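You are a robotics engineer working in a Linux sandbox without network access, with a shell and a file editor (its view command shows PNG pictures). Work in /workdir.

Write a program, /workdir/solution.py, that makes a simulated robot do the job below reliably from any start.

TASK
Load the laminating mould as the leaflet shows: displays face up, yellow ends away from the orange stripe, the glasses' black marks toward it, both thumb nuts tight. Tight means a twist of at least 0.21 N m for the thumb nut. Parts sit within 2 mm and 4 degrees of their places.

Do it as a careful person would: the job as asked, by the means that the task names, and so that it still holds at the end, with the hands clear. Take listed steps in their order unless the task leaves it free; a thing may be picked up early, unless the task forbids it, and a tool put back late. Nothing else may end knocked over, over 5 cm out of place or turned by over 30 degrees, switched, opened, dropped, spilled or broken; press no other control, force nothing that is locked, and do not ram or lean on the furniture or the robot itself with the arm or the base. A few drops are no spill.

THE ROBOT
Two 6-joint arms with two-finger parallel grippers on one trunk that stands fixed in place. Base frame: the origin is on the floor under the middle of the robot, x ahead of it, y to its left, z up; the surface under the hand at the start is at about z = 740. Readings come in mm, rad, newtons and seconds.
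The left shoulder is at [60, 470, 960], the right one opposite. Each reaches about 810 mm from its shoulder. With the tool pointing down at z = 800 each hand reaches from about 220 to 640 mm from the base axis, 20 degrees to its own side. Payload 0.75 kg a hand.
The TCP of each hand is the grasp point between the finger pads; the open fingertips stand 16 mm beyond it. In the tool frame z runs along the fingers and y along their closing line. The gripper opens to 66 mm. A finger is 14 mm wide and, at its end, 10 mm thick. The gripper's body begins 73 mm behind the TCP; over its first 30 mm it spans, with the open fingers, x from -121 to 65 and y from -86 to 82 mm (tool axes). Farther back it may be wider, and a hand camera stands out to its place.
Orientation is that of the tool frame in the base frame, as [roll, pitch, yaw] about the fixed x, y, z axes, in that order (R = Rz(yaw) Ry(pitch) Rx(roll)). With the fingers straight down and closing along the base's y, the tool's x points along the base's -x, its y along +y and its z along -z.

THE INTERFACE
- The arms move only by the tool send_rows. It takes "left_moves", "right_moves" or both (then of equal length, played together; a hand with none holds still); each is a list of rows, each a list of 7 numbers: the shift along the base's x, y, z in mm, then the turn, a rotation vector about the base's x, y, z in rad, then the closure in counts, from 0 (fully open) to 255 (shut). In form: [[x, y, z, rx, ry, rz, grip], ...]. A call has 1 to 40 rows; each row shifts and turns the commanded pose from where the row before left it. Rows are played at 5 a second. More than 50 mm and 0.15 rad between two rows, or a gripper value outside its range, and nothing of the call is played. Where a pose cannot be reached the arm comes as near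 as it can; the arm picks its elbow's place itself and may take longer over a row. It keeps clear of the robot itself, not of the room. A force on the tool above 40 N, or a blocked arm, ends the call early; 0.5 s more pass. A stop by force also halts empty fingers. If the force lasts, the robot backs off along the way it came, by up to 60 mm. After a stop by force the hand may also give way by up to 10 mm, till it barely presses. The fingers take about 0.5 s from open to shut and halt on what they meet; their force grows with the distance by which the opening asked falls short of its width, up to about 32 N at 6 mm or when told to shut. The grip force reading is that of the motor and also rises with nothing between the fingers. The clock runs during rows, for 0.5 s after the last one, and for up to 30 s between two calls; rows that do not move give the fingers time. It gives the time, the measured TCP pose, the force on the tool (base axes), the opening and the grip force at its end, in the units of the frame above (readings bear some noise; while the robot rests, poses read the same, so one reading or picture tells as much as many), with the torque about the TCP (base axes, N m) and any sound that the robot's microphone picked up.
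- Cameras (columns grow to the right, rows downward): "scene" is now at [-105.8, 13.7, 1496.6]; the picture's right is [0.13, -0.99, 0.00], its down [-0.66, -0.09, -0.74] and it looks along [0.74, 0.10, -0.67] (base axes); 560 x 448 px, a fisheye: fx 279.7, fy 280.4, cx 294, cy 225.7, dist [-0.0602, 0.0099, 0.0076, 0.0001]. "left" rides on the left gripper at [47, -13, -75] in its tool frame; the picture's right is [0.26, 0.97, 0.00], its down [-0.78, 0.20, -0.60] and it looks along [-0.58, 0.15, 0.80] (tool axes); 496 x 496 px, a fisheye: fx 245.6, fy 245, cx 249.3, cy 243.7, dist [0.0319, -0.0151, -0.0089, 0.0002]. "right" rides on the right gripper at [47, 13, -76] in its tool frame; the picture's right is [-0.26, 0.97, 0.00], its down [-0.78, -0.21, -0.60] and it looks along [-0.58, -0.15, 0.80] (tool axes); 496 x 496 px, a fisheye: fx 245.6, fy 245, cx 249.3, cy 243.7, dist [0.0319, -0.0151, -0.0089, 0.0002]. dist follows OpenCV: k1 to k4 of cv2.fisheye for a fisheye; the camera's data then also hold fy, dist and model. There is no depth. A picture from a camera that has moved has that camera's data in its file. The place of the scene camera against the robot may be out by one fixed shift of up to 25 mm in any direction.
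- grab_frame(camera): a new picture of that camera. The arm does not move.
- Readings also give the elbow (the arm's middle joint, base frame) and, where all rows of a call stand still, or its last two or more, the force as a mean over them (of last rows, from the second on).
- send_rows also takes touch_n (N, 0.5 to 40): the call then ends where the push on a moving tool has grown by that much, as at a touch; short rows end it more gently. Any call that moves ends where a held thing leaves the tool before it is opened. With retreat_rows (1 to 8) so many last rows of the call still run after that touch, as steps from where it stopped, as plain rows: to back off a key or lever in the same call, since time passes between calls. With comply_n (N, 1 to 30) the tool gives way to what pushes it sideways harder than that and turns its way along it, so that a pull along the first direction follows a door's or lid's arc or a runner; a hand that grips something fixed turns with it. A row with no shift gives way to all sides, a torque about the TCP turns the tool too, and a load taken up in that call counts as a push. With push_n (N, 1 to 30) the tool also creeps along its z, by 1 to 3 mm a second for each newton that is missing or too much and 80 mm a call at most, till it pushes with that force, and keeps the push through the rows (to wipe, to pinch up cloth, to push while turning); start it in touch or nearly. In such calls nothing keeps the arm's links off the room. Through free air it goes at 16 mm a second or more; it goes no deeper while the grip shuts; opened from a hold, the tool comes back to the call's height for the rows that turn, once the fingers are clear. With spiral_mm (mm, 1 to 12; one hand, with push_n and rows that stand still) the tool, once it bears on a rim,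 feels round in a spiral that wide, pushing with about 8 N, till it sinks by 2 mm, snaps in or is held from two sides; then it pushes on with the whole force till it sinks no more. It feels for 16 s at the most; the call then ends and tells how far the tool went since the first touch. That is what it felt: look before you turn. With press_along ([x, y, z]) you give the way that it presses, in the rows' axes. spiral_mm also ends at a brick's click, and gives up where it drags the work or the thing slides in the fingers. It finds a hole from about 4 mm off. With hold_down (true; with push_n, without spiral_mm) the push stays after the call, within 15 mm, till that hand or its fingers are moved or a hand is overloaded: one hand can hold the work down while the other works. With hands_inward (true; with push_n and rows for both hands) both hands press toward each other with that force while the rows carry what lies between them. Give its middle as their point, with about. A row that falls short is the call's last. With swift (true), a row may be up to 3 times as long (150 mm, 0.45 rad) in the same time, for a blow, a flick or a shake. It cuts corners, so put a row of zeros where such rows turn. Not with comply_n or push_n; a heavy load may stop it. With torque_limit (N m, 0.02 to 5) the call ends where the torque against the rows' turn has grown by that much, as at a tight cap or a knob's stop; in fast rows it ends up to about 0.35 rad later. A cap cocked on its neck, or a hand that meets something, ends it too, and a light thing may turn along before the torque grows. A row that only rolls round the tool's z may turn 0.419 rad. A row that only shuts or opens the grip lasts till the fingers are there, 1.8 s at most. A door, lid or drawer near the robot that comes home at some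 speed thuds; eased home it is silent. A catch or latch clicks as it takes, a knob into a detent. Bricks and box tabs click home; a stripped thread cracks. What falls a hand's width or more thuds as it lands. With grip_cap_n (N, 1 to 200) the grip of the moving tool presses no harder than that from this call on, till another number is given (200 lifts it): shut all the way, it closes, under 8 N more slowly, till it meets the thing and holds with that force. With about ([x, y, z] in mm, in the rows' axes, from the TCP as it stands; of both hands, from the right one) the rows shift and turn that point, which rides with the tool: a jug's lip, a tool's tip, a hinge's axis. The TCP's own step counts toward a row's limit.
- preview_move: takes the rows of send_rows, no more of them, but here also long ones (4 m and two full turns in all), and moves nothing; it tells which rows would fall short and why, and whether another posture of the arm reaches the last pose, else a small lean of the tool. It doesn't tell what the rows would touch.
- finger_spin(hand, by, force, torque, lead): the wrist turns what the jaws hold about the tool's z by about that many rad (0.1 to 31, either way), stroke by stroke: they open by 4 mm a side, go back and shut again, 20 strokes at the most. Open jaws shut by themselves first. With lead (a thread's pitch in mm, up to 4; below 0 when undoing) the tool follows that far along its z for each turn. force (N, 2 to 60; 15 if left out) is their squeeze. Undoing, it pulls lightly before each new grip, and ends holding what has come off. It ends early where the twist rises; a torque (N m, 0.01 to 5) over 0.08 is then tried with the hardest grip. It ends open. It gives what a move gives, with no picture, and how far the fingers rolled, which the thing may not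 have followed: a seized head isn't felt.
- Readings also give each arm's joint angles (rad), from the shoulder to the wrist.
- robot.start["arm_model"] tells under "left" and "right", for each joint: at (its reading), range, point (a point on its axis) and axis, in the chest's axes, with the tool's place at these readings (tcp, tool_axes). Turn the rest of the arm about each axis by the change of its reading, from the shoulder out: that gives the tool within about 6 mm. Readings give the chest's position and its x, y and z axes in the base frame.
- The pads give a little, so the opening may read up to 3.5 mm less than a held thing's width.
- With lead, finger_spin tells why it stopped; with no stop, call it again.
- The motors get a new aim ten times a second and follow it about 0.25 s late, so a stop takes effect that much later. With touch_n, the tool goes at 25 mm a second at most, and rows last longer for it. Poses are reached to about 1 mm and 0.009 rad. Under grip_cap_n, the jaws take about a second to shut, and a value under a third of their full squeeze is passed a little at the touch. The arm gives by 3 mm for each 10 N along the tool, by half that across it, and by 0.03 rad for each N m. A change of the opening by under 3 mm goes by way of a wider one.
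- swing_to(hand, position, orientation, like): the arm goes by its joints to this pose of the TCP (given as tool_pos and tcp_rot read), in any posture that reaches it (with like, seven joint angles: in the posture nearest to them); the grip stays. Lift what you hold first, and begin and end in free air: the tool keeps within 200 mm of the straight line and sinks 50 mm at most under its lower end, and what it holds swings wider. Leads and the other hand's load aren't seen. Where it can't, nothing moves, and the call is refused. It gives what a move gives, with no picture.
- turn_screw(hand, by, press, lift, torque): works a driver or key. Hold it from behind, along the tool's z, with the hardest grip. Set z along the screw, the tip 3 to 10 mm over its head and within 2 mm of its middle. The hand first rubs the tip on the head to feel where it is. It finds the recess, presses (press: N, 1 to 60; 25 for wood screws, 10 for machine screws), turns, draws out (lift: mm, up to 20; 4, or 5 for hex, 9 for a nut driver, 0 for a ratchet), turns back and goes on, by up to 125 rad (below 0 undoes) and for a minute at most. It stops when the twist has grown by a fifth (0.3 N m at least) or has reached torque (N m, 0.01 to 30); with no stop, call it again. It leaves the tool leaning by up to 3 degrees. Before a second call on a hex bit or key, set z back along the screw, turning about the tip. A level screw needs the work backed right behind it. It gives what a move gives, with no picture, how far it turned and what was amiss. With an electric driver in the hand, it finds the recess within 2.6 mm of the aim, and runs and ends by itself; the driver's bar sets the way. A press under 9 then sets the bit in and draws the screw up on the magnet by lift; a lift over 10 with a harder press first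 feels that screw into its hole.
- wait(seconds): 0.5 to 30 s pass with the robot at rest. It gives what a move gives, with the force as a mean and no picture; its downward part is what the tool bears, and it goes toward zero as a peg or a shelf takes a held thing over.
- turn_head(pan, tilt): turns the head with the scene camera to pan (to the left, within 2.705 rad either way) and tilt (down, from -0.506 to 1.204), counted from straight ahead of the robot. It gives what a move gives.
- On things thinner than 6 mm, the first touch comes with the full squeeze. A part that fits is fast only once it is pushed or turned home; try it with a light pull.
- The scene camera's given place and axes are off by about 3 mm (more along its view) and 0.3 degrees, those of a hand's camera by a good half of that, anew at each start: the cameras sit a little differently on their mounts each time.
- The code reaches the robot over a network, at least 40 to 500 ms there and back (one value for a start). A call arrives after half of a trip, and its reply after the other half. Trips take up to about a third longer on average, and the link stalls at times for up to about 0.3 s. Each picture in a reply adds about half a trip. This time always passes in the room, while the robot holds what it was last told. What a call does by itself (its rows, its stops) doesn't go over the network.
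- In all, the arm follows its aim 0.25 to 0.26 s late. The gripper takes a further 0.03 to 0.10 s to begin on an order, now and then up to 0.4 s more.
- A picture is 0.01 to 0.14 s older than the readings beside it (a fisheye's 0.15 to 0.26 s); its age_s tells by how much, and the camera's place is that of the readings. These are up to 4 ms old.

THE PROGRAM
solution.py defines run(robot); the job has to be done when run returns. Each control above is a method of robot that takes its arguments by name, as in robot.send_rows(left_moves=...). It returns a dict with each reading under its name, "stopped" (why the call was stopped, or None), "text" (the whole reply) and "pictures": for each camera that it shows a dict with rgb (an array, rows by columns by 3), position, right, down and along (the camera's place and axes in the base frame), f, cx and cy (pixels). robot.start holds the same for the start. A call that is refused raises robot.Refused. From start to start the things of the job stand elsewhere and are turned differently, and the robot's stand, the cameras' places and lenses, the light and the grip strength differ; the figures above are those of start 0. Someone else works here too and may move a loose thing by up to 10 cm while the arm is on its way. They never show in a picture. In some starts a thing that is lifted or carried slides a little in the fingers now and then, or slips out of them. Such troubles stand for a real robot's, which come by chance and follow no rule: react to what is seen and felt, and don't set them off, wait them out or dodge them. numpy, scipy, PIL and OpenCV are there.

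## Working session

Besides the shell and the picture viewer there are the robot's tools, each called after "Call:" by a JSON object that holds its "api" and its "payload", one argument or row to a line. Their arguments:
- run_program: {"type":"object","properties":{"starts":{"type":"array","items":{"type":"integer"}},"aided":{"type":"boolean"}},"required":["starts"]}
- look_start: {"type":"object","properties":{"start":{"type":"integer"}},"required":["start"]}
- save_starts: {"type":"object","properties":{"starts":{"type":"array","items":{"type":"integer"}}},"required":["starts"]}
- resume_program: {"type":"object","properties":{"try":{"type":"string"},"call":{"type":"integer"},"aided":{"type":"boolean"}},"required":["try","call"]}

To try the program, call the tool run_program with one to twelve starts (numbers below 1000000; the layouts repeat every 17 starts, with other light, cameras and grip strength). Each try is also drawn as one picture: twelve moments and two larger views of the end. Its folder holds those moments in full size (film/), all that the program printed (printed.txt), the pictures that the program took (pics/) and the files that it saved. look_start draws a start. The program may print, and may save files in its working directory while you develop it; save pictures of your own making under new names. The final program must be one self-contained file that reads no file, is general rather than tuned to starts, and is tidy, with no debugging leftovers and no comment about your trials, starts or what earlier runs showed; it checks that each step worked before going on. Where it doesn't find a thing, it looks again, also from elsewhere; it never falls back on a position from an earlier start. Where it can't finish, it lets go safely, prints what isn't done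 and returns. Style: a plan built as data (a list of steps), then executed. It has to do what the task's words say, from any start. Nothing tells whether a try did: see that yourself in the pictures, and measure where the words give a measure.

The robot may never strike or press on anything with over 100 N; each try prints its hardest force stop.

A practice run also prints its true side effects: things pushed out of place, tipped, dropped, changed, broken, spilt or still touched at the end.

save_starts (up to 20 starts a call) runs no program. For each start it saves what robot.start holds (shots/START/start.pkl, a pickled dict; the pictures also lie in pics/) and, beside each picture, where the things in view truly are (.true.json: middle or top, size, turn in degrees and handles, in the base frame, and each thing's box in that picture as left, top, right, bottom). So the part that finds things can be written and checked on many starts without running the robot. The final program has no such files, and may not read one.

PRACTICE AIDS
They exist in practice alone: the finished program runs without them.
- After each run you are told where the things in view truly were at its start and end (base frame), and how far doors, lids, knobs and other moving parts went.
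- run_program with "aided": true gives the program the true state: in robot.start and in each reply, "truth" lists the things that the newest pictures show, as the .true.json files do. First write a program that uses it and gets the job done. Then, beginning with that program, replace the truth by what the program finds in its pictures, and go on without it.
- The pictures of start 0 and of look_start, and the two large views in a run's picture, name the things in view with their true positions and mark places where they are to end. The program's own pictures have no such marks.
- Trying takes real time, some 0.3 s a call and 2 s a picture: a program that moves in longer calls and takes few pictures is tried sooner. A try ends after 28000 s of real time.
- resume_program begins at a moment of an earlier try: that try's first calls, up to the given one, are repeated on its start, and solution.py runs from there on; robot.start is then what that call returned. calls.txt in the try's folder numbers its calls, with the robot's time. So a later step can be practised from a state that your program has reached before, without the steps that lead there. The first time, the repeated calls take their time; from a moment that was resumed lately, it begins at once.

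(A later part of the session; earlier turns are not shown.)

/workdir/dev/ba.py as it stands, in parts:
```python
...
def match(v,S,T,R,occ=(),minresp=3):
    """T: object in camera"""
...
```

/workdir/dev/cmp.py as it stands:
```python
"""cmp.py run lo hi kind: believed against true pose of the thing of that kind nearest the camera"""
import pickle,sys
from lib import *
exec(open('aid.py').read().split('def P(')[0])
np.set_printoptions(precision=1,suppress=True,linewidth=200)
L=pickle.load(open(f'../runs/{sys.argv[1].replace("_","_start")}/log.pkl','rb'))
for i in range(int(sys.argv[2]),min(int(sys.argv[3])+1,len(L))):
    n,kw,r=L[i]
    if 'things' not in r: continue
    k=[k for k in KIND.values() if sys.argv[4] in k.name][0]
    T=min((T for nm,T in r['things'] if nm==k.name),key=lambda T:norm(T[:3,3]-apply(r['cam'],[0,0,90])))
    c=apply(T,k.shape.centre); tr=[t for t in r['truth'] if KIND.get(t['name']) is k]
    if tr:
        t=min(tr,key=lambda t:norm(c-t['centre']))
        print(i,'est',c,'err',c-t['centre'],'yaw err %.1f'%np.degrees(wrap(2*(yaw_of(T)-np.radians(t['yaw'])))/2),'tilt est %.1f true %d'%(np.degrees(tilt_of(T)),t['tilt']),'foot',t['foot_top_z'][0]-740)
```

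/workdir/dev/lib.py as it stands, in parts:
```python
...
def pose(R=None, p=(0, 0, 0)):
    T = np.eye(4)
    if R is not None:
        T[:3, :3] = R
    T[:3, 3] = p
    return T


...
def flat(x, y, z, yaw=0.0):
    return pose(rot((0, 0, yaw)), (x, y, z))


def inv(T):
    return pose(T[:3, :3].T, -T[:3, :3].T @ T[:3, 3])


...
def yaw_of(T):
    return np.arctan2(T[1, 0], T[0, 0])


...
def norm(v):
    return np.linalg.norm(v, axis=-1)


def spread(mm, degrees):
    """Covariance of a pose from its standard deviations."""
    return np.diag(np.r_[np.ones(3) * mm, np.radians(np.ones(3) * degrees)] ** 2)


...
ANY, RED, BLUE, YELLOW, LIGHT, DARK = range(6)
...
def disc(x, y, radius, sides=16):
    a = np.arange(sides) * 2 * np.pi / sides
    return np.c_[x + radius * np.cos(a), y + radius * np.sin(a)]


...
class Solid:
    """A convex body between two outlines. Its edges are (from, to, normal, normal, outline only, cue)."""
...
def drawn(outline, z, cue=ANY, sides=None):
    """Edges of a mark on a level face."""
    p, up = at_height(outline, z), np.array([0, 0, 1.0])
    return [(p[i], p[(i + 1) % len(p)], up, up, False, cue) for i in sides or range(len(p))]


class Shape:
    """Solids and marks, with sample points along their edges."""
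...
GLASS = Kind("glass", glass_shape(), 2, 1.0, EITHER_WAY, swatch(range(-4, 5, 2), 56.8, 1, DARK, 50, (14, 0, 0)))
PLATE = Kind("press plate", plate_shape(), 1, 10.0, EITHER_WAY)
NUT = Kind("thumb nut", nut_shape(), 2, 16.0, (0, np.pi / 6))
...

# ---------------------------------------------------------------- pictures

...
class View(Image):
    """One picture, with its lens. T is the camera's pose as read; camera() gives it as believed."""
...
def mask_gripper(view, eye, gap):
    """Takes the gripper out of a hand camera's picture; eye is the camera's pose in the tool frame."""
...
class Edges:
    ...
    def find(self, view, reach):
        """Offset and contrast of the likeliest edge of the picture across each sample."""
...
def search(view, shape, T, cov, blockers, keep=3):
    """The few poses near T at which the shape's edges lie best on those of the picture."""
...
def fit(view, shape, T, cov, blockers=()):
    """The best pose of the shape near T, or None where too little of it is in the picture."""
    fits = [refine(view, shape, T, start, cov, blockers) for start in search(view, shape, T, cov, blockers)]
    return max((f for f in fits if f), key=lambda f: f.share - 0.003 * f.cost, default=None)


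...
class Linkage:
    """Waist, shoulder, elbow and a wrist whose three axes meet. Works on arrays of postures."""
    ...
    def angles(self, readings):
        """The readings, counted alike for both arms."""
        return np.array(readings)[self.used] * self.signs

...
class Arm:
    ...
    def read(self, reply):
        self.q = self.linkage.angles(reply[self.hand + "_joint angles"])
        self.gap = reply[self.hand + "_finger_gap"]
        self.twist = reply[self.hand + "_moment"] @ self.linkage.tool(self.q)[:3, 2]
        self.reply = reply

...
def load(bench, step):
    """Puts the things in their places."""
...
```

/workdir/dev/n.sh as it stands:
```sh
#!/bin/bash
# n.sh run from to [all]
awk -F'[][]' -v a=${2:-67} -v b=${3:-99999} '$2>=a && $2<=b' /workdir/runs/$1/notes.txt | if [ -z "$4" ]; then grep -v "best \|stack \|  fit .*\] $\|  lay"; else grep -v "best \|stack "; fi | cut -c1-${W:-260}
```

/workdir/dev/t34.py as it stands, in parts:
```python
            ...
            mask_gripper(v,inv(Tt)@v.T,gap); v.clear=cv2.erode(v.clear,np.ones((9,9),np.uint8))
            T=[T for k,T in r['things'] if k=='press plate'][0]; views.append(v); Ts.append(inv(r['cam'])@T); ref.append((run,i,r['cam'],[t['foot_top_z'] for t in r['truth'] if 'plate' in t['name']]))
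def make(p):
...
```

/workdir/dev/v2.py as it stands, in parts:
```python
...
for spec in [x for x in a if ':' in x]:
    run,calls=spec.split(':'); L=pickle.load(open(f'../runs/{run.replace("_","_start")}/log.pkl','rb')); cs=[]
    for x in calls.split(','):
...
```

```bash
cd /workdir && W=110 dev/n.sh 020_start21 440 575 | grep -v "^\[[0-9]*\] settled\|!!\|spiral\|complied\|down\|closed" | head -60; cd dev; python cmp.py 020_21 440 575 nut | cut -c1-130 | sed 's/yaw err [-0-9.]* //'
```

```text
[447] in hand 28.30 [ 1.77 -1.22 -3.6  -0.98 -1.43  0.  ] 0.00
[447] MOVE nut(579,-264,19.9)RH 0.0/0.2 l0.03 p-1,1,9 =(373,-65,49)
[454] off [ 0.79 -1.27 -2.97 -0.29 -1.19  0.38] 1.54 -3.27 -2.66
[454] lowered 0 [-0.3, -1.0, -0.3]
[461] off [ 0.13 -1.45 -2.69 -0.43 -0.76 -0.49] 1.53 -2.89 -2.49
[461] lowered 0 [-1.1, -0.9, -0.6]
[468] off [ 0.11 -2.06 -1.99 -0.11 -1.37 -0.41] 2.16 -2.34 -1.64
[468] lowered 0 [-2.6, -9.4, 8.8]
[475] off [-4.09  9.1  -2.59 -0.04 -0.52  0.25] 10.05 -2.72 -2.45
[475] lowered 0 [0.4, 0.2, 0.0]
[481] off [ 0.18  9.61 -2.37  0.31 -0.4   0.8 ] 9.79 -2.49 -2.25
[481] lowered 0 [-0.1, -0.7, -0.5]
[487] off [-2.72  9.36 -2.21  1.17 -0.65  0.19] 9.77 -2.52 -1.90
[487] lowered 0 [-0.7, -1.1, -1.5]
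[488] TROUBLE the thumb nut did not go in
[488] MOVE nut(376,-60,69.9)RH 0.0/0.0 l0.11 r0.02 p-1,1,7 =(373,-66,49)
[496] off [-0.08 -2.18 -1.97  0.14 -1.68 -0.78] 2.41 -2.41 -1.55
[496] lowered 0 [1.7, -4.8, 3.1]
[503] off [-2.35 13.02 -1.58  0.87  0.61  1.18] 13.45 -1.83 -1.33
[503] lowered 0 [-0.3, -0.9, -1.1]
[509] off [ 7.47 10.21 -1.1   0.26  0.41  0.47] 12.77 -1.21 -0.98
[509] lowered 0 [-2.2, -3.3, 4.4]
[516] off [-0.48 -3.11 -1.71 -0.67 -0.7  -0.19] 3.16 -1.95 -1.48
[516] lowered 0 [0.9, -0.1, 0.5]
[519]   fit mould share 0.31 sup 83 cost 21.98 [ 0.31 -0.25  1.62 -0.12  0.03 -0.75] BAD
[519] off [ 0.08 -3.67 -2.86 -4.05 -3.74 -0.13] 3.69 -4.22 -1.56
[519] TROUBLE the thumb nut is not seated
[519] MOVE nut(369,-68,46.2)R 0.0/0.0 p0,0,6 =(372,-66,49)
[521] MOVE nut(369,-68,47.0)R* 0.0/0.0 p0,0,6 =(372,-66,49)
[529] in hand 28.00 [-1.    0.8  -0.73  0.39  0.65  0.17] 0.00
[529] MOVE nut(368,-66,71.7)RH 0.0/0.0 l0.01 p0,0,6 =(372,-66,49)
[537] off [ 9.77 -4.19 -2.61  1.71  2.49  1.29] 11.18 -3.34 -1.90
[537] lowered 0 [-0.2, -0.9, -0.4]
[543] off [ 0.17  3.15 -1.23 -0.51  1.19 -0.47] 3.33 -1.54 -0.93
[543] lowered 0 [0.3, -3.1, 2.3]
[546]   fit mould share 0.46 sup 148 cost 59.77 [ 0.21 -1.1   4.42 -0.15  0.03 -0.91] BAD
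[546] off [ 0.06  2.63 -2.35  0.85  1.98 -0.01] 2.63 -2.86 -1.84
[546] TROUBLE the thumb nut is not seated
[546] MOVE nut(369,-68,46.7)R 0.0/0.0 p0,0,6 =(371,-66,49)
[548] MOVE nut(369,-67,46.9)R* 0.0/0.0 p0,0,6 =(371,-66,49)
[557] in hand 28.10 [ 1.06 -0.01 -1.11  0.83 -0.46 -0.19] 0.00
[557] MOVE nut(368,-66,71.6)RH 0.0/0.0 r-0.01 p-1,0,7 =(371,-66,49)
[565] off [-7.19  1.99  3.62 -1.18 -3.22 -0.01] 7.78 2.79 4.44
[565] lowered 0 [3.6, 5.6, 5.8]
[572] off [-9.63 -8.23 -0.66 -1.04 -1.02 -0.56] 12.81 -1.01 -0.31
[572] lowered 0 [-0.1, -0.9, 0.0]
442 est [ 577.6 -263.9  747.4] err [ 4.6  4.1 -0.6] tilt est 0.8 true 0 foot 0.0
447 est [ 579.6 -264.5  767.9] err [ 5.6  3.5 -3.1] tilt est 2.6 true 0 foot 23.0
449 est [372.3 -64.8 808. ] err [ 2.3  2.2 -3. ] tilt est 0.7 true 2 foot 63.0
454 est [373.3 -67.2 794.2] err [ 3.3  2.8 -2.8] tilt est 1.2 true 0 foot 49.0
461 est [372.8 -66.9 794.4] err [ 2.8  3.1 -2.6] tilt est 0.9 true 0 foot 49.0
468 est [372.2 -67.3 795.1] err [ 3.2  3.7 -1.9] tilt est 1.3 true 0 foot 49.0
475 est [378.9 -57.8 794.5] err [ 3.9  4.2 -1.5] tilt est 0.5 true 0 foot 48.0
481 est [381.5 -61.2 794.7] err [ 4.5  3.8 -1.3] tilt est 0.5 true 1 foot 48.0
487 est [379.4 -59.  794.9] err [ 4.4  4.  -1.1] tilt est 1.3 true 2 foot 48.0
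490 est [371.5 -69.2 808.3] err [ 3.5  3.8 -2.7] tilt est 0.9 true 1 foot 62.0
496 est [371.  -67.4 795.1] err [ 4.   3.6 -1.9] tilt est 1.7 true 0 foot 49.0
503 est [382.3 -57.5 795.5] err [ 5.3  4.5 -0.5] tilt est 1.0 true 2 foot 48.0
509 est [385.1 -67.4 796. ] err [ 5.1  4.6 -1. ] tilt est 0.5 true 1 foot 48.0
516 est [369.4 -67.8 795.4] err [ 4.4  4.2 -1.6] tilt est 1.0 true 0 foot 49.0
519 est [369.5 -68.2 794.2] err [ 4.5  3.8 -2.8] tilt est 5.5 true 0 foot 49.0
521 est [369.6 -68.1 795. ] err [ 4.6  3.9 -2. ] tilt est 4.4 true 0 foot 49.0
523 est [369.6 -67.7 795.4] err [ 4.6  4.3 -1.6] tilt est 2.2 true 0 foot 49.0
529 est [368.9 -66.8 819.7] err [ 3.9  4.2 -0.3] tilt est 1.6 true 0 foot 72.0
532 est [373.9 -67.2 809.6] err [ 4.9  3.8 -0.4] tilt est 3.0 true 2 foot 62.0
537 est [370.1 -55.8 794.5] err [ 5.1  4.2 -1.5] tilt est 3.0 true 3 foot 47.0
543 est [368.9 -68.2 795.9] err [ 4.9  3.8 -1.1] tilt est 1.3 true 0 foot 49.0
546 est [369.6 -68.  794.7] err [ 5.6  4.  -2.3] tilt est 2.1 true 0 foot 49.0
548 est [369.4 -67.6 794.9] err [ 5.4  4.4 -2.1] tilt est 0.7 true 0 foot 49.0
550 est [369.  -67.6 795.5] err [ 5.   4.4 -1.5] tilt est 0.1 true 0 foot 49.0
557 est [368.3 -66.5 819.6] err [ 4.3  5.5 -0.4] tilt est 1.2 true 0 foot 72.0
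559 est [373.9 -65.7 810.4] err [4.9 5.3 0.4] tilt est 0.6 true 1 foot 62.0
565 est [377.3 -72.2 800.7] err [ 4.3  5.8 -0.3] tilt est 3.5 true 2 foot 52.0
572 est [383.8 -64.2 796.4] err [4.8 5.8 0.4] tilt est 1.5 true 2 foot 48.0
```

```bash
cd /workdir/dev && python v2.py 020_21:447,454,529 020_17:415 z=170,130,170
```

```text
(no output)
```

View /workdir/pics/a.png

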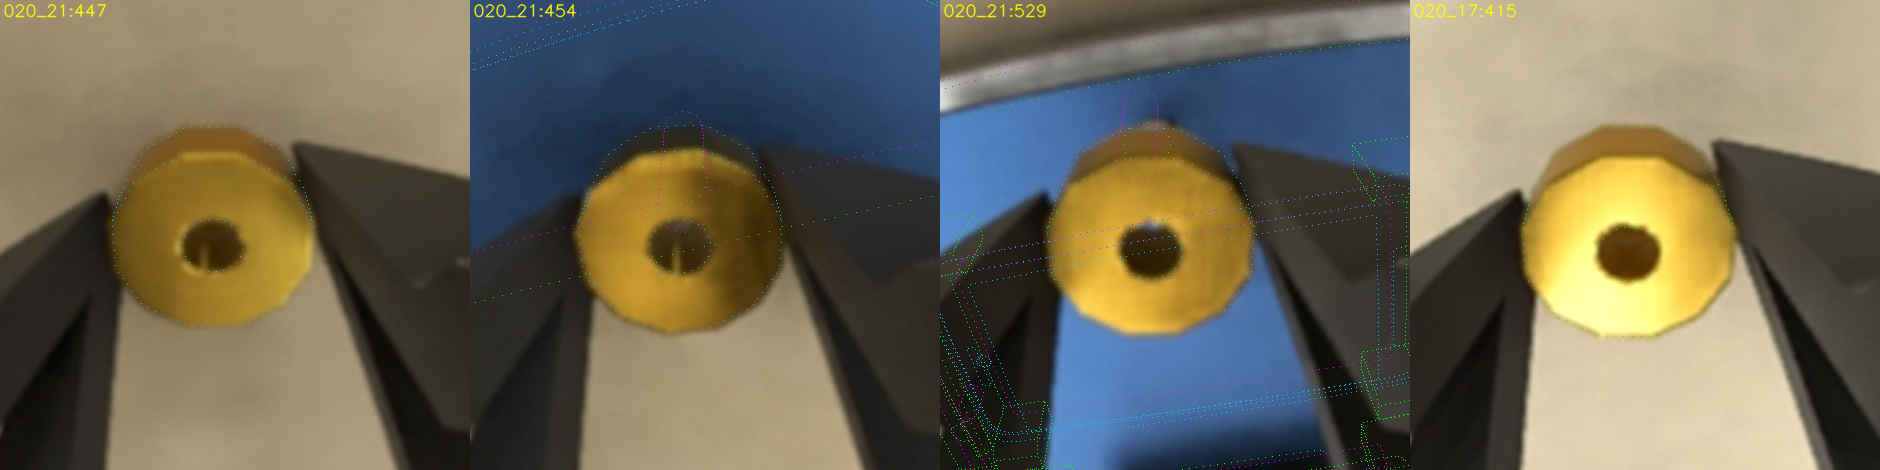

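```bash
cd /workdir/dev && cat > t37.py <<'E'
import pickle,sys,glob
from lib import *
np.set_printoptions(precision=1,suppress=True,linewidth=200)
def shape(R,hole,top=16,z0=4.7):
    return Shape([Solid(disc(0, 0, R, 12), z0, top, cue=YELLOW), Solid(disc(0, 0, 8, 12), 0, z0, edges="")], drawn(disc(0, 0, hole, 12), top, DARK) if hole else [], step=1.5)
S=[shape(15,4.5),shape(15,0)]
for run in sys.argv[1:]:
    L=pickle.load(open(f'../runs/{run.replace("_","_start")}/log.pkl','rb')); out=[]
    for i,(n,kw,r) in enumerate(L):
        if 'things' not in r or kw['camera']=='scene': 
            if 'left_finger_gap' in r: last=r
            continue
        v=View(r['pictures'][kw['camera']]); cam=r['cam']; h=kw['camera']
        mask_gripper(v,pose(np.array([[.26,.97,0],[-.78,.2,-.6],[-.58,.15,.8]]).T if h=='left' else np.array([[-.26,.97,0],[-.78,-.21,-.6],[-.58,-.15,.8]]).T,[47,-13 if h=='left' else 13,-75]),last[h+'_finger_gap'])
        P=[T for k,T in r['things'] if k=='press plate']; M=[T for k,T in r['things'] if k=='mould'][0]
        if not P or norm(P[0][:2,3]-M[:2,3])>5: continue
        T=min((T for k,T in r['things'] if k=='thumb nut'),key=lambda T:norm(T[:3,3]-cam[:3,3]))
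        if norm(T[:3,3]-cam[:3,3])>135 or norm(T[:2,3]-M[:2,3])>120: continue
        tr=[t for t in r['truth'] if t['name']=='thumb nut' and norm(np.array(t['centre'][:2])-T[:2,3])<20]
        if not tr: continue
        foot=tr[0]['foot_top_z'][0]; T=flat(*T[:2,3],foot,yaw_of(T)); row=[i,foot-740,norm(T[:3,3]-cam[:3,3]),last[h+'_finger_gap']]
        for s in S:
            f=fit(v,s,inv(cam)@T,spread([2,2,5],[.3,.3,4])); row+=[(cam@f.T)[2,3]-foot if f else 99]
        f=fit(v,PLATE.tracked,inv(cam)@P[0],spread([3,3,3],[.1,.1,.5]),[(NUT.shape,inv(cam)@T,1,0)]); row+=[(cam@f.T)[2,3]-771,f.share*100]
        out.append(row)
    out=np.array(out); print(run,len(out),'nut dz',out[:,4:7].mean(0),out[:,4:7].std(0))
    if run=='020_21': print(out[:22].T)
E
python t37.py 020_21 020_17 020_19 020_24
```

```text
020_21 44 nut dz [-0.7 -0.9  0.5] [0.9 1.5 0.5]
[[449.  454.  461.  468.  475.  481.  487.  490.  496.  503.  509.  516.  523.  529.  532.  537.  543.  550.  557.  559.  565.  572. ]
 [ 63.   49.   49.   49.   48.   48.   48.   62.   49.   48.   48.   49.   49.   72.   62.   47.   49.   49.   72.   62.   52.   48. ]
 [110.4 109.4 109.2 109.8 109.8 110.1 110.2 109.9 109.8 110.6 111.1 109.7 124.9 110.1 111.3 110.2 109.3 121.1 110.2 111.  110.8 109.9]
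 [ 28.3  27.4  27.3  27.3  27.3  27.3  27.3  27.3  27.4  27.3  27.3  27.3  66.3  28.   28.   27.4  27.4  66.1  28.1  28.1  27.6  27.6]
 [ -3.2  -2.2  -2.2  -1.5  -1.3  -1.3  -1.1  -1.6  -1.5  -0.5  -0.3  -1.5  -1.3  -0.6  -0.2   1.   -1.   -1.1  -0.4   0.5   1.3   0.8]
 [ -3.4  -2.2  -2.3  -1.6  -1.4  -1.4  -1.2  -1.7  -8.9  -0.7  -0.3  -1.7  -1.4  -0.6  -0.3   0.8  -1.2  -1.   -0.3   0.6   1.5   0.8]
 [ -1.1   0.2   0.2   0.9   0.4   0.5   0.6   0.4   0.9   0.9   0.8   1.1   0.2   0.6   1.3   1.2   1.5   0.1   0.7   1.2   1.5   1.1]
 [ 82.3  87.6  85.7  85.1  75.1  79.1  75.1  82.5  84.   75.1  79.3  83.1  73.1  70.2  84.9  75.9  83.6  74.7  78.5  90.3  89.4  91.4]]
020_17 42 nut dz [-0.3 -0.3  0.1] [0.7 0.7 0.5]
020_19 22 nut dz [8.5 8.5 0.6] [28.6 28.6  0.4]
020_24 27 nut dz [-0.4 -0.4  0.3] [0.6 0.6 0.3]
```

```bash
cd /workdir && W=170 dev/n.sh 020_start25 333 432 | grep -v "^\[[0-9]*\] settled" | cut -c1-150 | awk 'NR<32 || NR>70'; cd dev; python v2.py 020_25:340,349-351,355,359-361,367,372-376 
```

```text
[333] off [ 0.36  1.42 -0.01  0.65  0.18  0.2 ] 1.63 -0.80 0.77
[333] lowered 3.78 [0.1, 1.1, 3.2]
[336] off [0.15 0.43 1.2  0.01 0.15 0.32] 0.75 1.12 1.29
[336] MOVE pla(353,222,0.0)L 2.1/2.7 l0.30 p6,0,21 =(362,-89,31)
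[339] MOVE pla(353,222,0.0)L* 2.1/2.7 l0.30 p6,0,21 =(362,-89,31)
[344] down [  6.08   1.93 -17.58  -0.49   0.3    0.55] [-7.7, 7.7, 32.0]
[345] !! send_rows stopped in row 1 (left hand): the force on the tool passed its limit at 40 N (the readings are from after the stop); the commanded 
[345] closed 45.10 0.10 [  3.59   1.24 -19.52  -0.78   0.15   0.48]
[347] TROUBLE the fingers missed the press plate
[347] MOVE pla(353,222,0.0)L 2.8/3.3 l0.30 p-6,0,21 =(362,-89,31)
[349] MOVE pla(356,221,-0.2)L* 1.5/3.5 l-0.74 p0,-5,21 =(362,-89,31)
[354] down [ 0.32  0.31  1.56 -0.3   0.12  0.22] [0.0, 0.9, -1.9]
[355] closed 19.90 25.10 [ 0.63 -0.18  1.37 -0.38  0.23  0.04]
[357] in hand 19.90 [-0.18  0.48  1.44 -0.39  0.16 -0.03] 0.00
[357] MOVE pla(354,222,33.0)LH 0.0/2.1 l-0.73 p0,-5,20 =(362,-89,31)
[361]   fit mould share 0.74 sup 56 cost 0.16 [ 0.96 -0.9   0.29 -0.   -0.03  0.03] BAD
[361]   fit mould share 0.73 sup 56 cost 0.13 [ 0.93 -0.95  0.28 -0.01 -0.03  0.01] BAD
[361] TROUBLE the mould is not where it should be
[362] !! send_rows stopped in row 6 (left hand): the force on the tool passed its limit at 40 N (the readings are from after the stop); the commanded 
[363] !! send_rows stopped in row 7 (left hand): the force on the tool passed its limit at 40 N (the readings are from after the stop); the commanded 
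[363] TROUBLE the left arm does not get through
[363] MOVE pla(506,58,74.1)LH 0.0/2.0 l-0.73 p0,-5,20 =(362,-89,31)
[365]   fit mould share 0.76 sup 17 cost 0.02 [0.46 0.   0.01 0.   0.   0.33] BAD
[365]   fit mould share 0.68 sup 16 cost 0.01 [ 0.71  0.01 -0.03 -0.   -0.   -0.  ] BAD
[367]   fit mould share 0.66 sup 34 cost 0.18 [-0.25 -0.04 -0.4  -0.02  0.01  0.03] BAD
[367]   fit mould share 0.65 sup 34 cost 0.19 [-0.24 -0.04 -0.41 -0.03  0.01  0.07] BAD
[367] TROUBLE the mould is not where it should be
[368] !! send_rows stopped in row 7 (left hand): the force on the tool passed its limit at 40 N (the readings are from after the stop); the commanded 
[372] MOVE pla(252,586,273.7)LH 0.0/2.3 l-0.76 p0,-5,20 =(362,-89,31)
[376]   fit mould share 0.61 sup 56 cost 0.97 [ 0.69 -0.91  0.23  0.16 -0.07  0.4 ] BAD
[382] off [-4.24  1.89 14.64  3.04  0.26 -0.56] 5.61 10.81 18.46
```

View /workdir/pics/a.png

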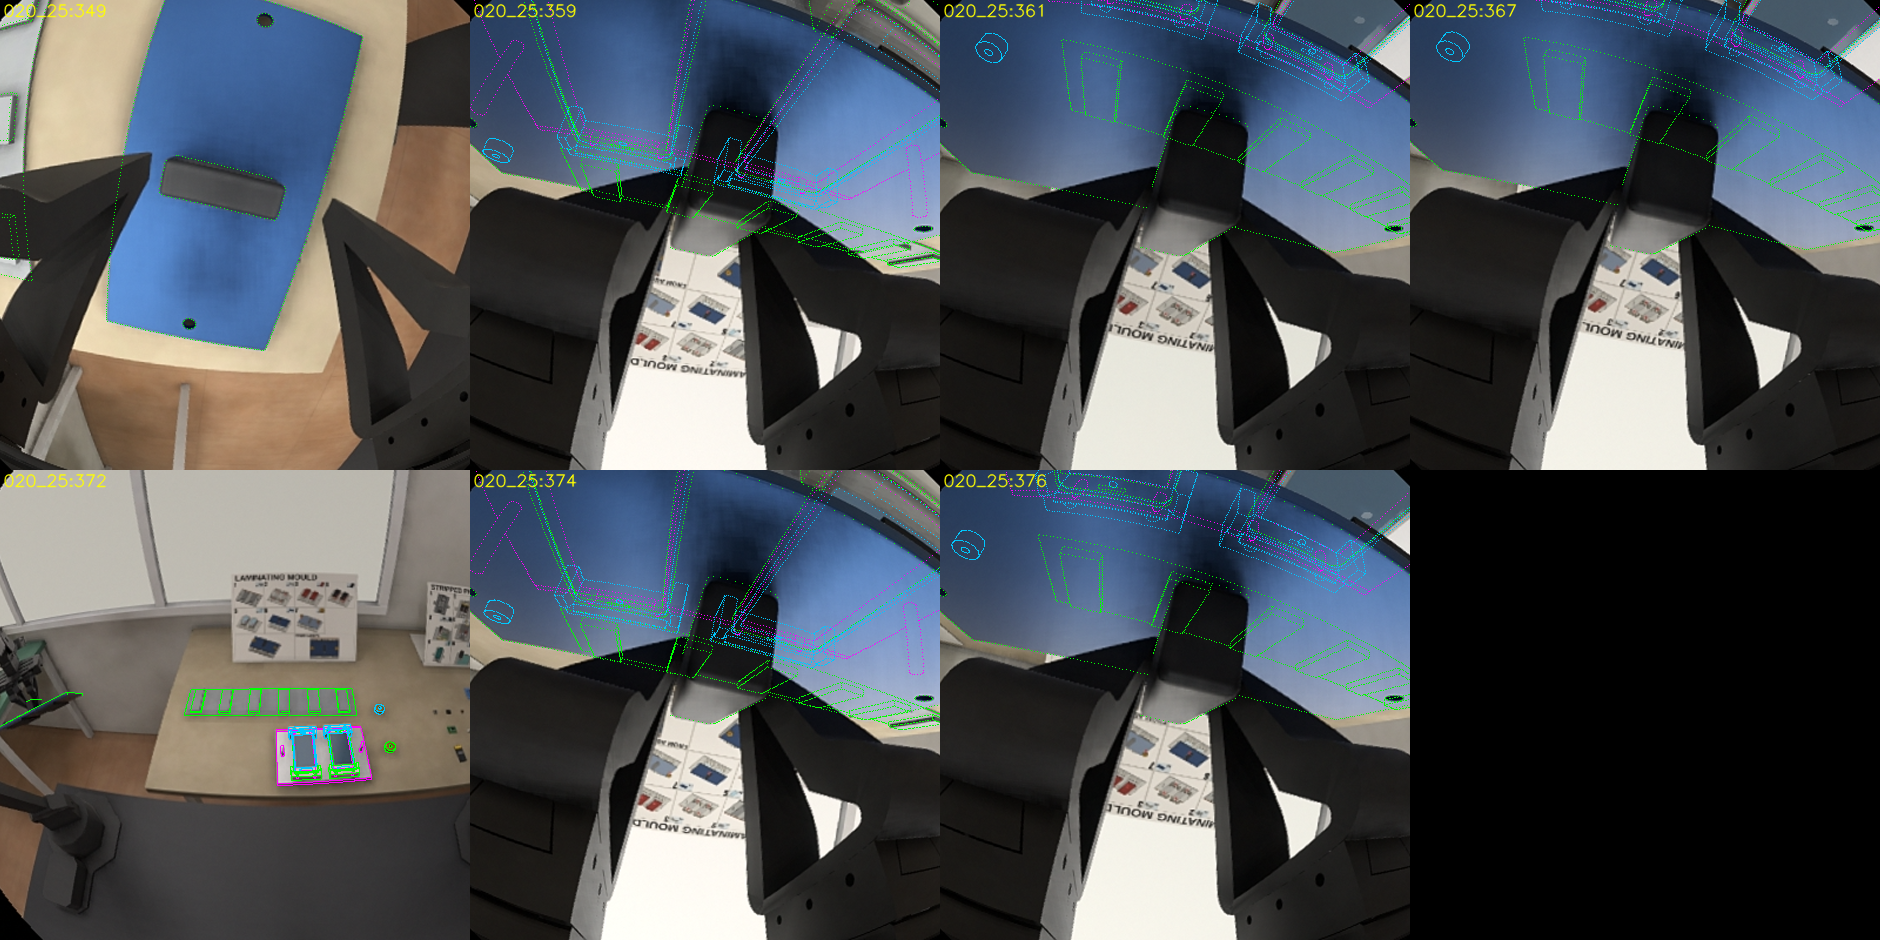

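```bash
cd /workdir/dev && python - <<'E'
import pickle,numpy as np
from lib import *
np.set_printoptions(precision=2,suppress=True,linewidth=200)
L=pickle.load(open('../runs/020_start25/log.pkl','rb')); LK=Linkage(L[0][2]['arm_model']['left'],np.array([0,0,960]))
for i in (360,362,363,368,369):
    n,kw,r=L[i]
    m=np.array(kw['left_moves']); q=LK.angles(r['left_joint angles'])
    print(i,len(m),r['time'],r['left_tool_pos'],q,r['left_ft_force'],r['left_moment'],r['left_finger_gap'],(r['stopped'] or '')[:20]); 
    if i==362: print(m[:9,:6])
print([ (t['centre'],t['tilt']) for t in L[365][2]['truth'] if 'plate' in t['name']])
E
W=170 ./n.sh 020_start25 380 432 | grep  "off\|lowered" | head -12
```

```text
360 8 850.5 [409.0, -99.4, 889.0] [ 1.21  1.22  0.26 -0.71  1.36  1.32] [-0.1, 3.8, -3.9] [0.01, -0.02, 0.0] 19.9 
362 37 853.1 [469.5, -20.0, 825.2] [ 1.06  1.21  0.46 -0.64  1.36  1.22] [-1.9, 4.6, -5.3] [-0.04, 0.04, -0.01] 19.9 stopped in row 6 (le
[[ 7.24  5.17 16.45 -0.01 -0.    0.01]
 [14.02 12.64  4.75  0.02  0.01  0.01]
 [21.07 20.12  7.58  0.02  0.02  0.02]
 [19.77 21.41  7.49  0.02  0.02  0.02]
 [18.37 22.61  7.39  0.02  0.02  0.02]
 [16.91 23.75  7.28  0.02  0.02  0.02]
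 [15.36 24.78  7.15  0.02  0.02  0.02]
 [13.74 25.73  7.    0.02  0.02  0.02]
 [12.05 26.58  6.84  0.02  0.03  0.02]]
363 34 855.3 [509.1, 42.3, 844.4] [ 0.93  1.18  0.42 -0.57  1.49  1.03] [2.3, -3.7, -4.6] [0.08, -0.04, -0.05] 19.9 stopped in row 7 (le
368 37 864.6 [490.2, -6.0, 838.0] [ 1.02  1.19  0.44 -0.64  1.37  1.17] [-0.6, -2.0, -3.6] [0.06, 0.02, 0.03] 19.9 stopped in row 7 (le
369 34 873.2 [273.7, 600.2, 1040.7] [-0.56 -0.37  2.02  0.02  1.48 -0.04] [-1.0, -0.7, -5.0] [0.08, -0.06, 0.05] 19.9 
[([361.0, -94.0, 820.0], 1)]
[382] off [-4.24  1.89 14.64  3.04  0.26 -0.56] 5.61 10.81 18.46
[382] lowered 1 [-3.6, 4.0, 7.5]
[387] off [ 1.01 -0.73 -0.79  0.09  0.1  -0.01] 1.28 -1.09 -0.48
[387] lowered 1.50 [-5.3, 7.5, -0.6]
[409] off [ 5.57 -5.74 16.94 -1.26 -0.7   0.29] 8.53 14.15 19.73
[409] lowered 1 [-5.3, -7.6, 14.4]
[413] off [ 2.6  -3.72 16.09 -1.38 -0.55  0.44] 5.42 13.49 18.68
[413] lowered 1 [-4.5, -5.4, 15.7]
[416] off [ 2.34 -3.11 16.63 -2.04 -0.54  0.33] 4.45 13.33 19.93
[416] lowered 1 [-3.6, -3.4, 16.8]
[421] off [ 2.24 -0.83 16.22 -1.8  -0.74  0.56] 3.33 12.79 19.65
[421] lowered 1 [-5.5, -5.5, 19.7]
```

```bash
cd /workdir && W=140 dev/n.sh 020_start23 174 430 | grep -v "^\[[0-9]*\] settled\|lowered\|fit mould" | awk 'NR<200' | cut -c1-120 | grep -v "MOVE.*\] *$" | sed 's/  */ /g' | head -120
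```

```text
[174] off [ 1.7 0.3 1.67 0.61 0.02 -0.13] 1.78 1.59 1.91
[178] off [ 0.45 0.27 0.15 0.79 -0.14 0.14] 0.59 -0.03 0.52
[178] MOVE pad(622,364,6.9)L 0.0/0.3 p0,0,0 =(359,40,24)
[180] MOVE pad(622,364,6.6)L* 0.0/0.3 p0,0,0 =(359,40,24)
[185] down [-1.01 1.12 1.73 0.01 0.08 0.02] [0.2, -0.7, 4.6]
[186] closed 57.50 8.40 [-2.35 1.27 2.21 0.12 -0.2 -0.02]
[188] in hand 57.50 [ 0.19 2.22 1.63 0.1 -0.43 0. ] 0.00
[188] MOVE pad(621,365,23.2)LH 0.0/0.3 p0,-2,0 =(359,40,24)
[189] !! send_rows stopped in row 21 (left hand): the held thing left the tool; the commanded pose is now the measured o
[189] TROUBLE the pad is not where it should be
[199] fit pad share 0.97 sup 47 cost 4.50 [-0.87 0.03 -1.28 0.18 0.22 0.05] BAD
[199] MOVE pad(536,197,11.8)L 0.3/0.6 l0.15 p0,16,1 =(359,40,24)
[201] MOVE pad(536,197,11.6)L* 0.3/0.6 l0.15 p0,16,1 =(359,40,24)
[204] down [-1.05 -0.19 0.5 -0.29 -0.1 0.05] [-5.1, 2.8, 3.1]
[205] closed 57.50 8.50 [-1.46 1.55 0.79 -0.1 -0.26 -0.13]
[207] in hand 57.50 [ 0.03 1.08 0.09 0.23 0.1 -0.14] 0.00
[207] MOVE pad(538,197,26.9)LH 0.0/0.2 l0.15 p0,15,1 =(359,40,24)
[213] off [ 0.9 0.91 1.58 -0.54 -0.3 0.31] 1.62 0.87 2.29
[216] off [-0.2 0.52 -0.71 -0.47 -0.1 0.06] 0.61 -1.27 -0.15
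[216] MOVE pad(590,69,11.2)L 2.6/3.3 l-0.45 p0,-6,3 =(360,-55,24)
[218] MOVE pad(590,69,10.8)L* 2.8/3.5 l-0.45 p0,-6,3 =(360,-55,24)
[222] down [-2.05 -1.25 -1.29 0.19 -0.35 -0.12] [-9.2, 6.3, 2.7]
[223] closed 57.40 8.20 [-3.98 -1.04 -1.65 0.26 -0.56 -0.17]
[225] in hand 57.40 [ 0.17 2.82 -2.52 0.31 0.02 0.02] 0.00
[225] MOVE pad(588,69,25.7)LH 0.0/0.7 l-0.46 p0,-9,5 =(360,-55,24)
[230] off [-0.54 -1.81 1.84 -0.53 0.66 0.24] 2.08 0.99 2.70
[235] off [ 0.57 0.11 1.48 -0.22 0.16 0.01] 0.59 1.18 1.78
[238] off [ 0.29 -0.59 -0.86 -0.15 0.34 -0.15] 0.80 -1.18 -0.54
[238] MOVE dis(573,-8,11.2)L 1.3/2.3 l-0.60 p0,5,3 =(359,40,28)
[240] MOVE dis(573,-8,11.1)L* 1.3/2.4 l-0.60 p0,5,3 =(359,40,28)
[243] down [-0.72 0.67 0.17 -0.06 -0.23 0.06] [-5.6, 4.4, 1.6]
[244] closed 57.50 8.50 [-2.2 0.74 1.74 -0.06 -0.76 -0.06]
[246] in hand 57.50 [ 0.13 -1.92 0.93 -0.33 0.09 0.09] 5.62
[246] MOVE dis(574,-7,29.2)LH 0.0/1.1 l-0.61 p0,7,4 =(359,40,28)
[252] off [-0.15 0.34 -0.87 -0.18 0.12 0.36] 0.73 -1.12 -0.62
[255] off [ 0.05 0.94 1.47 1.49 -0.79 0.35] 1.21 -0.48 3.41
[255] TROUBLE the display is not seated
[255] MOVE dis(360,40,29.7)L 0.0/0.0 p0,0,0 =(359,40,28)
[257] MOVE dis(360,40,30.5)L* 0.0/0.0 p0,0,0 =(359,40,28)
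[262] down [-0.94 0.11 3.21 -0. -0.2 0.06] [0.2, -1.3, 1.3]
[263] closed 57.90 9.30 [-0.73 0.41 3.47 -0.05 -0.17 0.06]
[265] in hand 57.90 [-0.04 -0.93 1.49 -2.1 1.19 -0.07] 5.05
[265] MOVE dis(359,42,45.5)LH 0.0/0.0 l-0.04 r-0.02 p0,0,1 =(359,40,28)
[271] off [ 1.42 0.99 4.64 -0.19 -1.27 0.11] 1.85 3.82 5.47
[276] off [ 0.3 0.12 -1.06 3.28 -0.48 0.14] 0.54 -4.83 2.72
[281] off [ 1.06 0.64 3.71 -0.52 -1.28 0.09] 1.33 2.56 4.87
[286] off [ 1.67 0.22 2.69 -0.26 -2.6 0.04] 1.74 1.12 4.25
[290] off [-0.29 -0.09 -1.45 -2.6 -1.97 0.08] 0.37 -5.08 2.18
[295] off [-0.37 -0.69 -0.97 -3.17 -1.39 0.16] 1.00 -5.00 3.05
[296] TROUBLE the display did not go in
[296] MOVE dis(358,41,41.7)LH 0.0/0.1 l-0.11 r0.09 p0,1,4 =(359,40,28)
[301] off [ 1.08 1.35 0.98 -0.09 -0.71 0.09] 1.82 0.54 1.43
[304] off [-0.41 -0.12 -1.04 0.18 -0.26 -0.06] 0.50 -1.35 -0.72
[307] off [-0.45 0.11 -0.44 -0.83 -0.1 0.03] 0.50 -1.39 0.51
[307] MOVE dis(664,137,-0.4)L SHOVE6.3[7,45,11]g60
[309] MOVE dis(663,136,-0.3)L* SHOVE6.2[10,35,11]g60
[315] pressed [-3.75 0.21 -0.86 0.02 -0.42 -0.15] [-6.2, 4.7, 4.5]
[316] drawn [-2.38 -2.44 -1.6 0.31 -0.37 -0.25] [-6.4, 4.1, 4.2]
[320] shoved [ 7.79 8.37 -0.49 0.56 0.36 -6.88]
[320] MOVE dis(670,161,-0.2)L 4.1/5.2 l-0.60 s12 p0,-4,3 =(360,-55,28)
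[322] MOVE dis(670,162,-0.3)L* 4.0/5.2 l-0.60 s12 p0,-4,3 =(360,-55,28)
[325] down [-2.38 2.8 0.11 -0.36 -0.61 -0.11] [-0.3, 0.0, 1.4]
[326] closed 57.60 9.60 [-2.96 1.07 1.36 -0.22 -0.83 0.17]
[328] in hand 57.20 [ 0.37 3.33 0.95 -7.01 -0.91 -2. ] 5.96
[328] MOVE dis(676,158,14.0)LH 0.0/1.6 l-0.72 r0.01 p0,-7,5 =(360,-55,28)
[330] fit display share 0.65 sup 515 cost 47.02 [ 1.1 -0.01 -2.77 -6.58 -0.7 -0.21] BAD
[330] MOVE dis(359,-56,39.5)LH 0.0/1.8 l-0.84 r0.02 p-1,-8,6 =(360,-55,28)
[332] fit display share 0.17 sup 138 cost 9.55 [ 0.58 -1.05 0.71 2.31 -0.41 -0.36] BAD
[332] fit display share 0.42 sup 397 cost 2.12 [ 0.24 -9.02 -0.77 4.77 -0.56 -0.28] BAD
[332] TROUBLE the display is not seen in the hand
[332] MOVE dis(359,-56,47.2)LH 0.0/1.8 l-0.84 r0.02 p-1,-8,6 =(360,-55,28)
[334] MOVE dis(352,-57,44.9)LH 0.0/1.4 l-0.74 r0.02 p-1,0,5 =(360,-55,28)
[336] fit display share 0.32 sup 319 cost 19.57 [-0.24 -1.1 -1.95 1.99 -0.02 0.32] BAD
[336] MOVE dis(363,-57,44.5)LH 0.0/2.3 l-0.93 r0.02 p-1,-9,6 =(360,-55,28)
[338] fit display share 0.19 sup 139 cost 2.81 [-0.28 0.18 -0.99 -1.28 0.09 0.49] BAD
[338] MOVE dis(352,-55,28.2)LH 0.0/2.9 l-1.07 r0.03 p0,-1,22 >(563,281,10)
[341] fit display share 0.09 sup 84 cost 7.02 [ 0.27 0.76 -0.79 1.15 -0.14 0.24] BAD
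[341] fit display share 0.18 sup 123 cost 7.26 [-2.14 10.52 6.09 -6.25 -1.74 1.28] BAD
[341] TROUBLE the display is not seen in the hand
[341] MOVE dis(568,286,19.9)LH 0.0/2.4 l-1.07 r0.03 p0,-1,22 >(546,295,10)
[343] fit display share 0.18 sup 158 cost 32.59 [ 0.86 -23.95 8.13 -9.05 -3.76 -5.65] BAD
[343] fit display share 0.18 sup 142 cost 8.90 [ 1.76 -1.95 3.39 -8.77 -1.28 -10.64] BAD
[343] TROUBLE the display is not seen in the hand
[343] MOVE dis(545,293,23.7)LH 0.0/2.5 l-1.07 r0.03 p0,-1,22 >(561,287,10)
[345] fit display share 0.19 sup 172 cost 14.69 [ 1.21 -18.89 6.29 -8.07 -4.21 -6.52] BAD
[345] fit display share 0.23 sup 201 cost 21.87 [ -3.5 -22.94 6.7 -8.36 -4.11 -0.76] BAD
[345] TROUBLE the display is not where it should be
[353] MOVE dis(561,283,7.8)L 0.0/0.6 l0.15 p0,6,1 =(360,-55,28)
[355] MOVE dis(561,283,9.6)L* 0.0/0.6 l0.15 p0,6,1 =(360,-55,28)
[358] down [-1.96 0.27 3.71 0.04 -0.3 0.21] [-6.7, 1.4, 1.2]
[359] closed 57.60 8.60 [-1.98 -0.13 3.7 0.15 -0.3 0.21]
[361] in hand 57.60 [-0.03 1.53 3.87 0.23 -0.42 0.18] 4.47
[361] MOVE dis(562,284,26.0)LH 0.0/0.6 l0.15 p0,5,1 =(360,-55,28)
[366] off [-0.52 0.32 -0.05 0.61 -0.02 -0.02] 0.64 -0.73 0.62
[369] off [-0.46 0.79 0.33 0.95 -0.62 0.08] 0.98 -0.96 1.61
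[369] MOVE gla(555,157,11.5)L 0.4/0.6 l-0.15 p0,6,1 =(359,41,30)
[371] MOVE gla(554,157,11.2)L* 0.3/0.4 p0,-10,0 =(359,41,30)
[375] down [ 1.06 -0.32 3.42 0.15 -0.01 0.08] [-1.3, 0.7, 0.8]
[376] closed 57.40 8.50 [ 1.04 0.13 4.78 -0.08 0.12 0.04]
[378] in hand 57.40 [-0.09 -0.85 4.65 -0.08 -0.47 0.05] 5.52
[378] MOVE gla(556,155,25.4)LH 0.0/0.2 p0,-9,0 =(359,41,30)
[383] off [-0.07 -0.1 0.07 -0.17 -0.21 0.18] 0.32 -0.20 0.34
[386] off [-0.87 0.14 1.12 0.04 -0.71 -0.04] 0.93 0.73 1.51
[386] MOVE None
[390] TROUBLE no hand gets at the glass
[390] MOVE gla(650,-72,2.0)R SHOVE8.6[-14,-85,-28]g66
[392] MOVE gla(650,-71,2.6)R* SHOVE7.7[11,-85,-32]g66
[396] pressed [-2.57 0.67 -1.19 -0.13 -0.35 -0.13] [-7.8, -4.8, 3.2]
[397] drawn [-2.95 5.29 -2.48 -0.84 -0.44 0.01] [-6.0, -2.7, 4.7]
[400] fit glass share 0.40 sup 316 cost 24.10 [-10.3 63.16 -4.02 0.45 6.36 26.85] BAD
[400] shoved [-19.19 43.49 3.16 0.24 0.93 30.97]
[400] MOVE gla(662,-109,3.1)R SHOVE6.5[-19,-95,-37]g66
[402] MOVE gla(662,-109,2.1)R* SHOVE8.4[-12,-73,-38]g66
[406] pressed [-1.02 0.52 -1.73 -0.12 0.26 -0.32] [-5.6, -4.5, 2.4]
[407] drawn [-2.95 2.88 -2.69 -0.29 -0.24 -0.01] [-5.7, -3.3, 3.6]
[410] shoved [-7.7 35.1 1.09 0.3 -0.06 16.59]
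[410] MOVE gla(661,-149,1.0)R 3.6/5.2 l-0.74 s12 p0,5,4 =(360,-55,30)
[412] MOVE gla(660,-150,0.2)R* 3.8/5.4 l-0.74 s12 p0,5,4 =(360,-55,30)
[417] down [ 0.33 -0.99 0.35 0.04 -0.1 0.08] [-8.7, -2.9, 2.8]
[418] closed 57.40 7.20 [-1.55 -1.71 0.66 0.07 -0.47 -0.24]
```

```bash
cd /workdir/dev && cat > takes.py <<'E'
"""takes.py run-glob kinds [minlean]: one line per take"""
import sys,glob,re
for f in sorted(glob.glob(f'../runs/{sys.argv[1]}*/notes.txt')):
    run=f.split('/')[2].replace('start',''); cur=None; out=[]; last=None
    for l in open(f):
        i=l[1:l.index(']')] if l[0]=='[' else ''; t=l[l.find(']')+2:].strip()
        nums=lambda s:[float(x) for x in re.findall(r'-?\d+\.?\d*',s)]
        if t.startswith('MOVE') and 'None' not in t:
            if re.match(r'MOVE \w+\([^)]*\)[LR]\*?H',t):
                if cur: m=re.search(r' l(-?[\d.]+)',t); cur.append('H%s'%(m.group(1) if m else ''))
            else: last=t[5:]; cur=None
        elif t.startswith('down'): cur=[run,i,re.sub(r' [=>]\(.*',lambda m:m.group(0)[1],last),'dz%.0f'%nums(t)[2]]; out.append(cur)
        elif cur is None: pass
        elif t.startswith('in hand'): n=nums(t); cur.append('hand y%.0f z%.1f rx%.0f ry%.0f |'%(n[2],n[3],n[4],n[5]))
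        elif t.startswith('off'): n=nums(t); cur.append('%.1f,%.1f'%(n[6],n[8]))
        elif t.startswith('TROUBLE'): cur.append('!'+t[8:].replace('the ','')[-22:])
    for c in out:
        m=re.search(r' l(-?[\d.]+)',c[2]); lean=abs(float(m.group(1))) if m else 0
        if c[2][:3] in sys.argv[2] and lean>=float((sys.argv+[0])[3]): print(' '.join(c)[:190])
E
python takes.py 020 pad,dis,gla 0.25
```

```text
020_17 179 pad(607,208,8.8)L* 0.2/2.5 l-0.30 p0,-6,2> dz2 hand y2 z1.0 rx0 ry1 | H-0.31 3.3,0.8
020_17 214 dis(558,92,10.6)L* 0.3/0.7 l0.30 p0,6,2= dz6 hand y0 z5.9 rx0 ry-0 | H0.30 0.8,0.3 0.9,-0.0
020_17 235 dis(575,-28,11.1)R* 1.5/2.5 l-0.60 s6 p0,5,3= dz1 !fingers missed display
020_17 246 gla(645,-121,7.5)R* 1.9/4.6 l-0.74 s6 p0,-5,4> dz2 hand y-4 z2.9 rx-1 ry-2 | H-0.72 0.6,-0.9
020_17 293 dis(567,-26,9.1)R* 3.6/4.3 l-0.45 s6 p0,6,3= dz-0 hand y2 z0.9 rx0 ry-1 | H-0.45 1.4,1.7 1.1,3.3 !display is not seated
020_17 372 gla(578,-145,11.3)R* 1.7/2.4 l-0.45 s6 p0,-6,3= dz-0 hand y-0 z0.7 rx0 ry0 | H-0.46 1.1,0.9 0.7,0.6
020_19 177 pad(628,326,5.9)L* 0.9/1.4 l-0.30 r-0.06 p0,-6,0= dz2 hand y1 z3.5 rx0 ry1 | H-0.30 0.6,-0.8 1.1,-0.2
020_19 196 dis(518,33,10.5)L* 1.3/1.9 l0.45 r-0.06 p0,6,1= dz-0 hand y-2 z0.0 rx-0 ry-0 | H0.45 1.1,1.4 1.3,1.8
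020_19 216 dis(608,6,10.3)R* 3.2/5.2 l-0.87 s6 p0,-5,5= dz1 hand y2 z2.1 rx1 ry-0 | H-0.84 0.5,0.9 0.8,0.5
020_19 253 gla(582,-79,13.1)R* 0.7/1.5 l-0.45 p0,-6,3= dz0 !fingers missed glass
020_19 261 gla(583,-78,12.6)R* 1.4/2.2 l-0.45 p0,-6,3= dz-1 !fingers missed glass
020_19 269 gla(584,-77,12.5)R* 2.1/3.1 l-0.45 p0,3,3= dz2 hand y2 z1.1 rx0 ry0 | H-0.45 0.9,3.5 0.5,1.3
020_21 188 gla(619,272,14.9)L* 0.6/2.7 l0.30 s6 p0,-6,2> dz2 !fingers missed glass
020_21 198 gla(632,278,13.0)L* 2.9/5.1 l0.30 p0,-6,2> dz2 hand y-1 z2.8 rx0 ry4 | H0.31 0.8,-0.6
020_21 230 pad(641,292,5.7)L* 0.6/1.4 l0.45 p0,-6,3= dz1 hand y-0 z1.6 rx-0 ry-0 | H0.45 0.6,1.7 0.6,-1.5
020_21 267 gla(589,-16,12.5)L* 4.8/7.1 l-0.87 s12 p0,-14,5> dz2 hand y-6 z1.0 rx-0 ry-1 | H-0.86 0.8,-0.8
020_21 303 dis(565,6,10.5)R* 1.4/3.6 l-0.60 p0,4,3> dz1 hand y2 z0.3 rx-0 ry-0 | H-0.60 0.9,0.2
020_22 161 pad(604,155,9.4)L* 0.2/0.8 l0.30 p0,-6,2= dz0 hand y0 z-0.7 rx1 ry0 | H0.31 0.8,0.6 0.6,-0.4
020_22 180 pad(596,241,9.9)L* 0.6/3.0 l0.45 p0,-6,3> dz-1 hand y1 z-1.1 rx0 ry-2 | H0.46 !not where it should be !no hand gets at pad !no hand gets at pad !no hand gets at pad !no hand gets 
020_23 222 pad(590,69,10.8)L* 2.8/3.5 l-0.45 p0,-6,3= dz-1 hand y3 z-2.5 rx0 ry0 | H-0.46 2.1,2.7 0.6,1.8 0.8,-0.5
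020_23 243 dis(573,-8,11.1)L* 1.3/2.4 l-0.60 p0,5,3= dz0 hand y-2 z0.9 rx-0 ry0 | H-0.61 0.7,-0.6 1.2,3.4 !display is not seated
020_23 325 dis(670,162,-0.3)L* 4.0/5.2 l-0.60 s12 p0,-4,3= dz0 hand y3 z0.9 rx-7 ry-1 | H-0.72 H-0.84 !ay is not seen in hand H-0.84 H-0.74 H-0.93 H-1.07 !ay is not seen in hand H-1.07 !ay i
020_23 417 gla(660,-150,0.2)R* 3.8/5.4 l-0.74 s12 p0,5,4= dz0 hand y2 z0.4 rx-0 ry0 | H-0.74 H-0.96 !not where it should be !ass is not to be found !ass is not to be found !ass is not to be 
020_24 216 pad(594,293,10.2)L* 0.2/0.7 l-0.30 p0,-6,2= dz1 hand y1 z1.9 rx0 ry-0 | H-0.30 1.4,1.5 1.0,-0.7
020_24 236 dis(564,9,12.3)R* 3.9/4.9 l-0.60 p0,-4,3= dz1 hand y-1 z3.7 rx3 ry1 | H-0.54 1.9,0.8 1.7,2.5 1.8,3.4 !display is not seated
020_24 289 dis(663,153,0.1)L* 5.2/6.8 l-0.74 s12 p0,-14,4= dz1 hand y6 z0.9 rx-0 ry-1 | H-0.75 0.7,0.5 1.4,-0.3
020_24 323 gla(543,-39,11.4)R* 1.1/1.7 l0.45 s6 p0,6,3= dz1 hand y-0 z1.6 rx-0 ry0 | H0.45 1.4,2.0 0.8,1.9
020_25 153 pad(588,221,10.2)L* 1.4/1.9 l0.30 s6 p0,3,2= dz3 hand y0 z2.7 rx-0 ry-0 | H0.30 0.7,1.1 1.1,-1.1
020_25 171 pad(615,315,7.0)L* 0.6/3.1 l-0.30 p0,-6,2> dz-4 hand y3 z-3.3 rx0 ry-1 | H-0.30 1.5,4.3
020_25 222 dis(608,-123,6.9)R* 3.0/3.4 l-0.30 p0,25,2= dz-2 hand y3 z0.2 rx1 ry-0 | H-0.31 0.8,1.4 0.6,0.5
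020_25 253 dis(660,172,1.2)L* 1.5/3.8 l-0.60 s6 p0,-5,3> dz-0 hand y-2 z0.4 rx-6 ry0 | H-0.49 4.8,1.4
020_25 309 gla(540,58,11.7)L* 0.8/3.0 l-0.45 p0,-6,3> dz-0 hand y-0 z0.5 rx-0 ry-0 | H-0.45 1.2,-0.4
```

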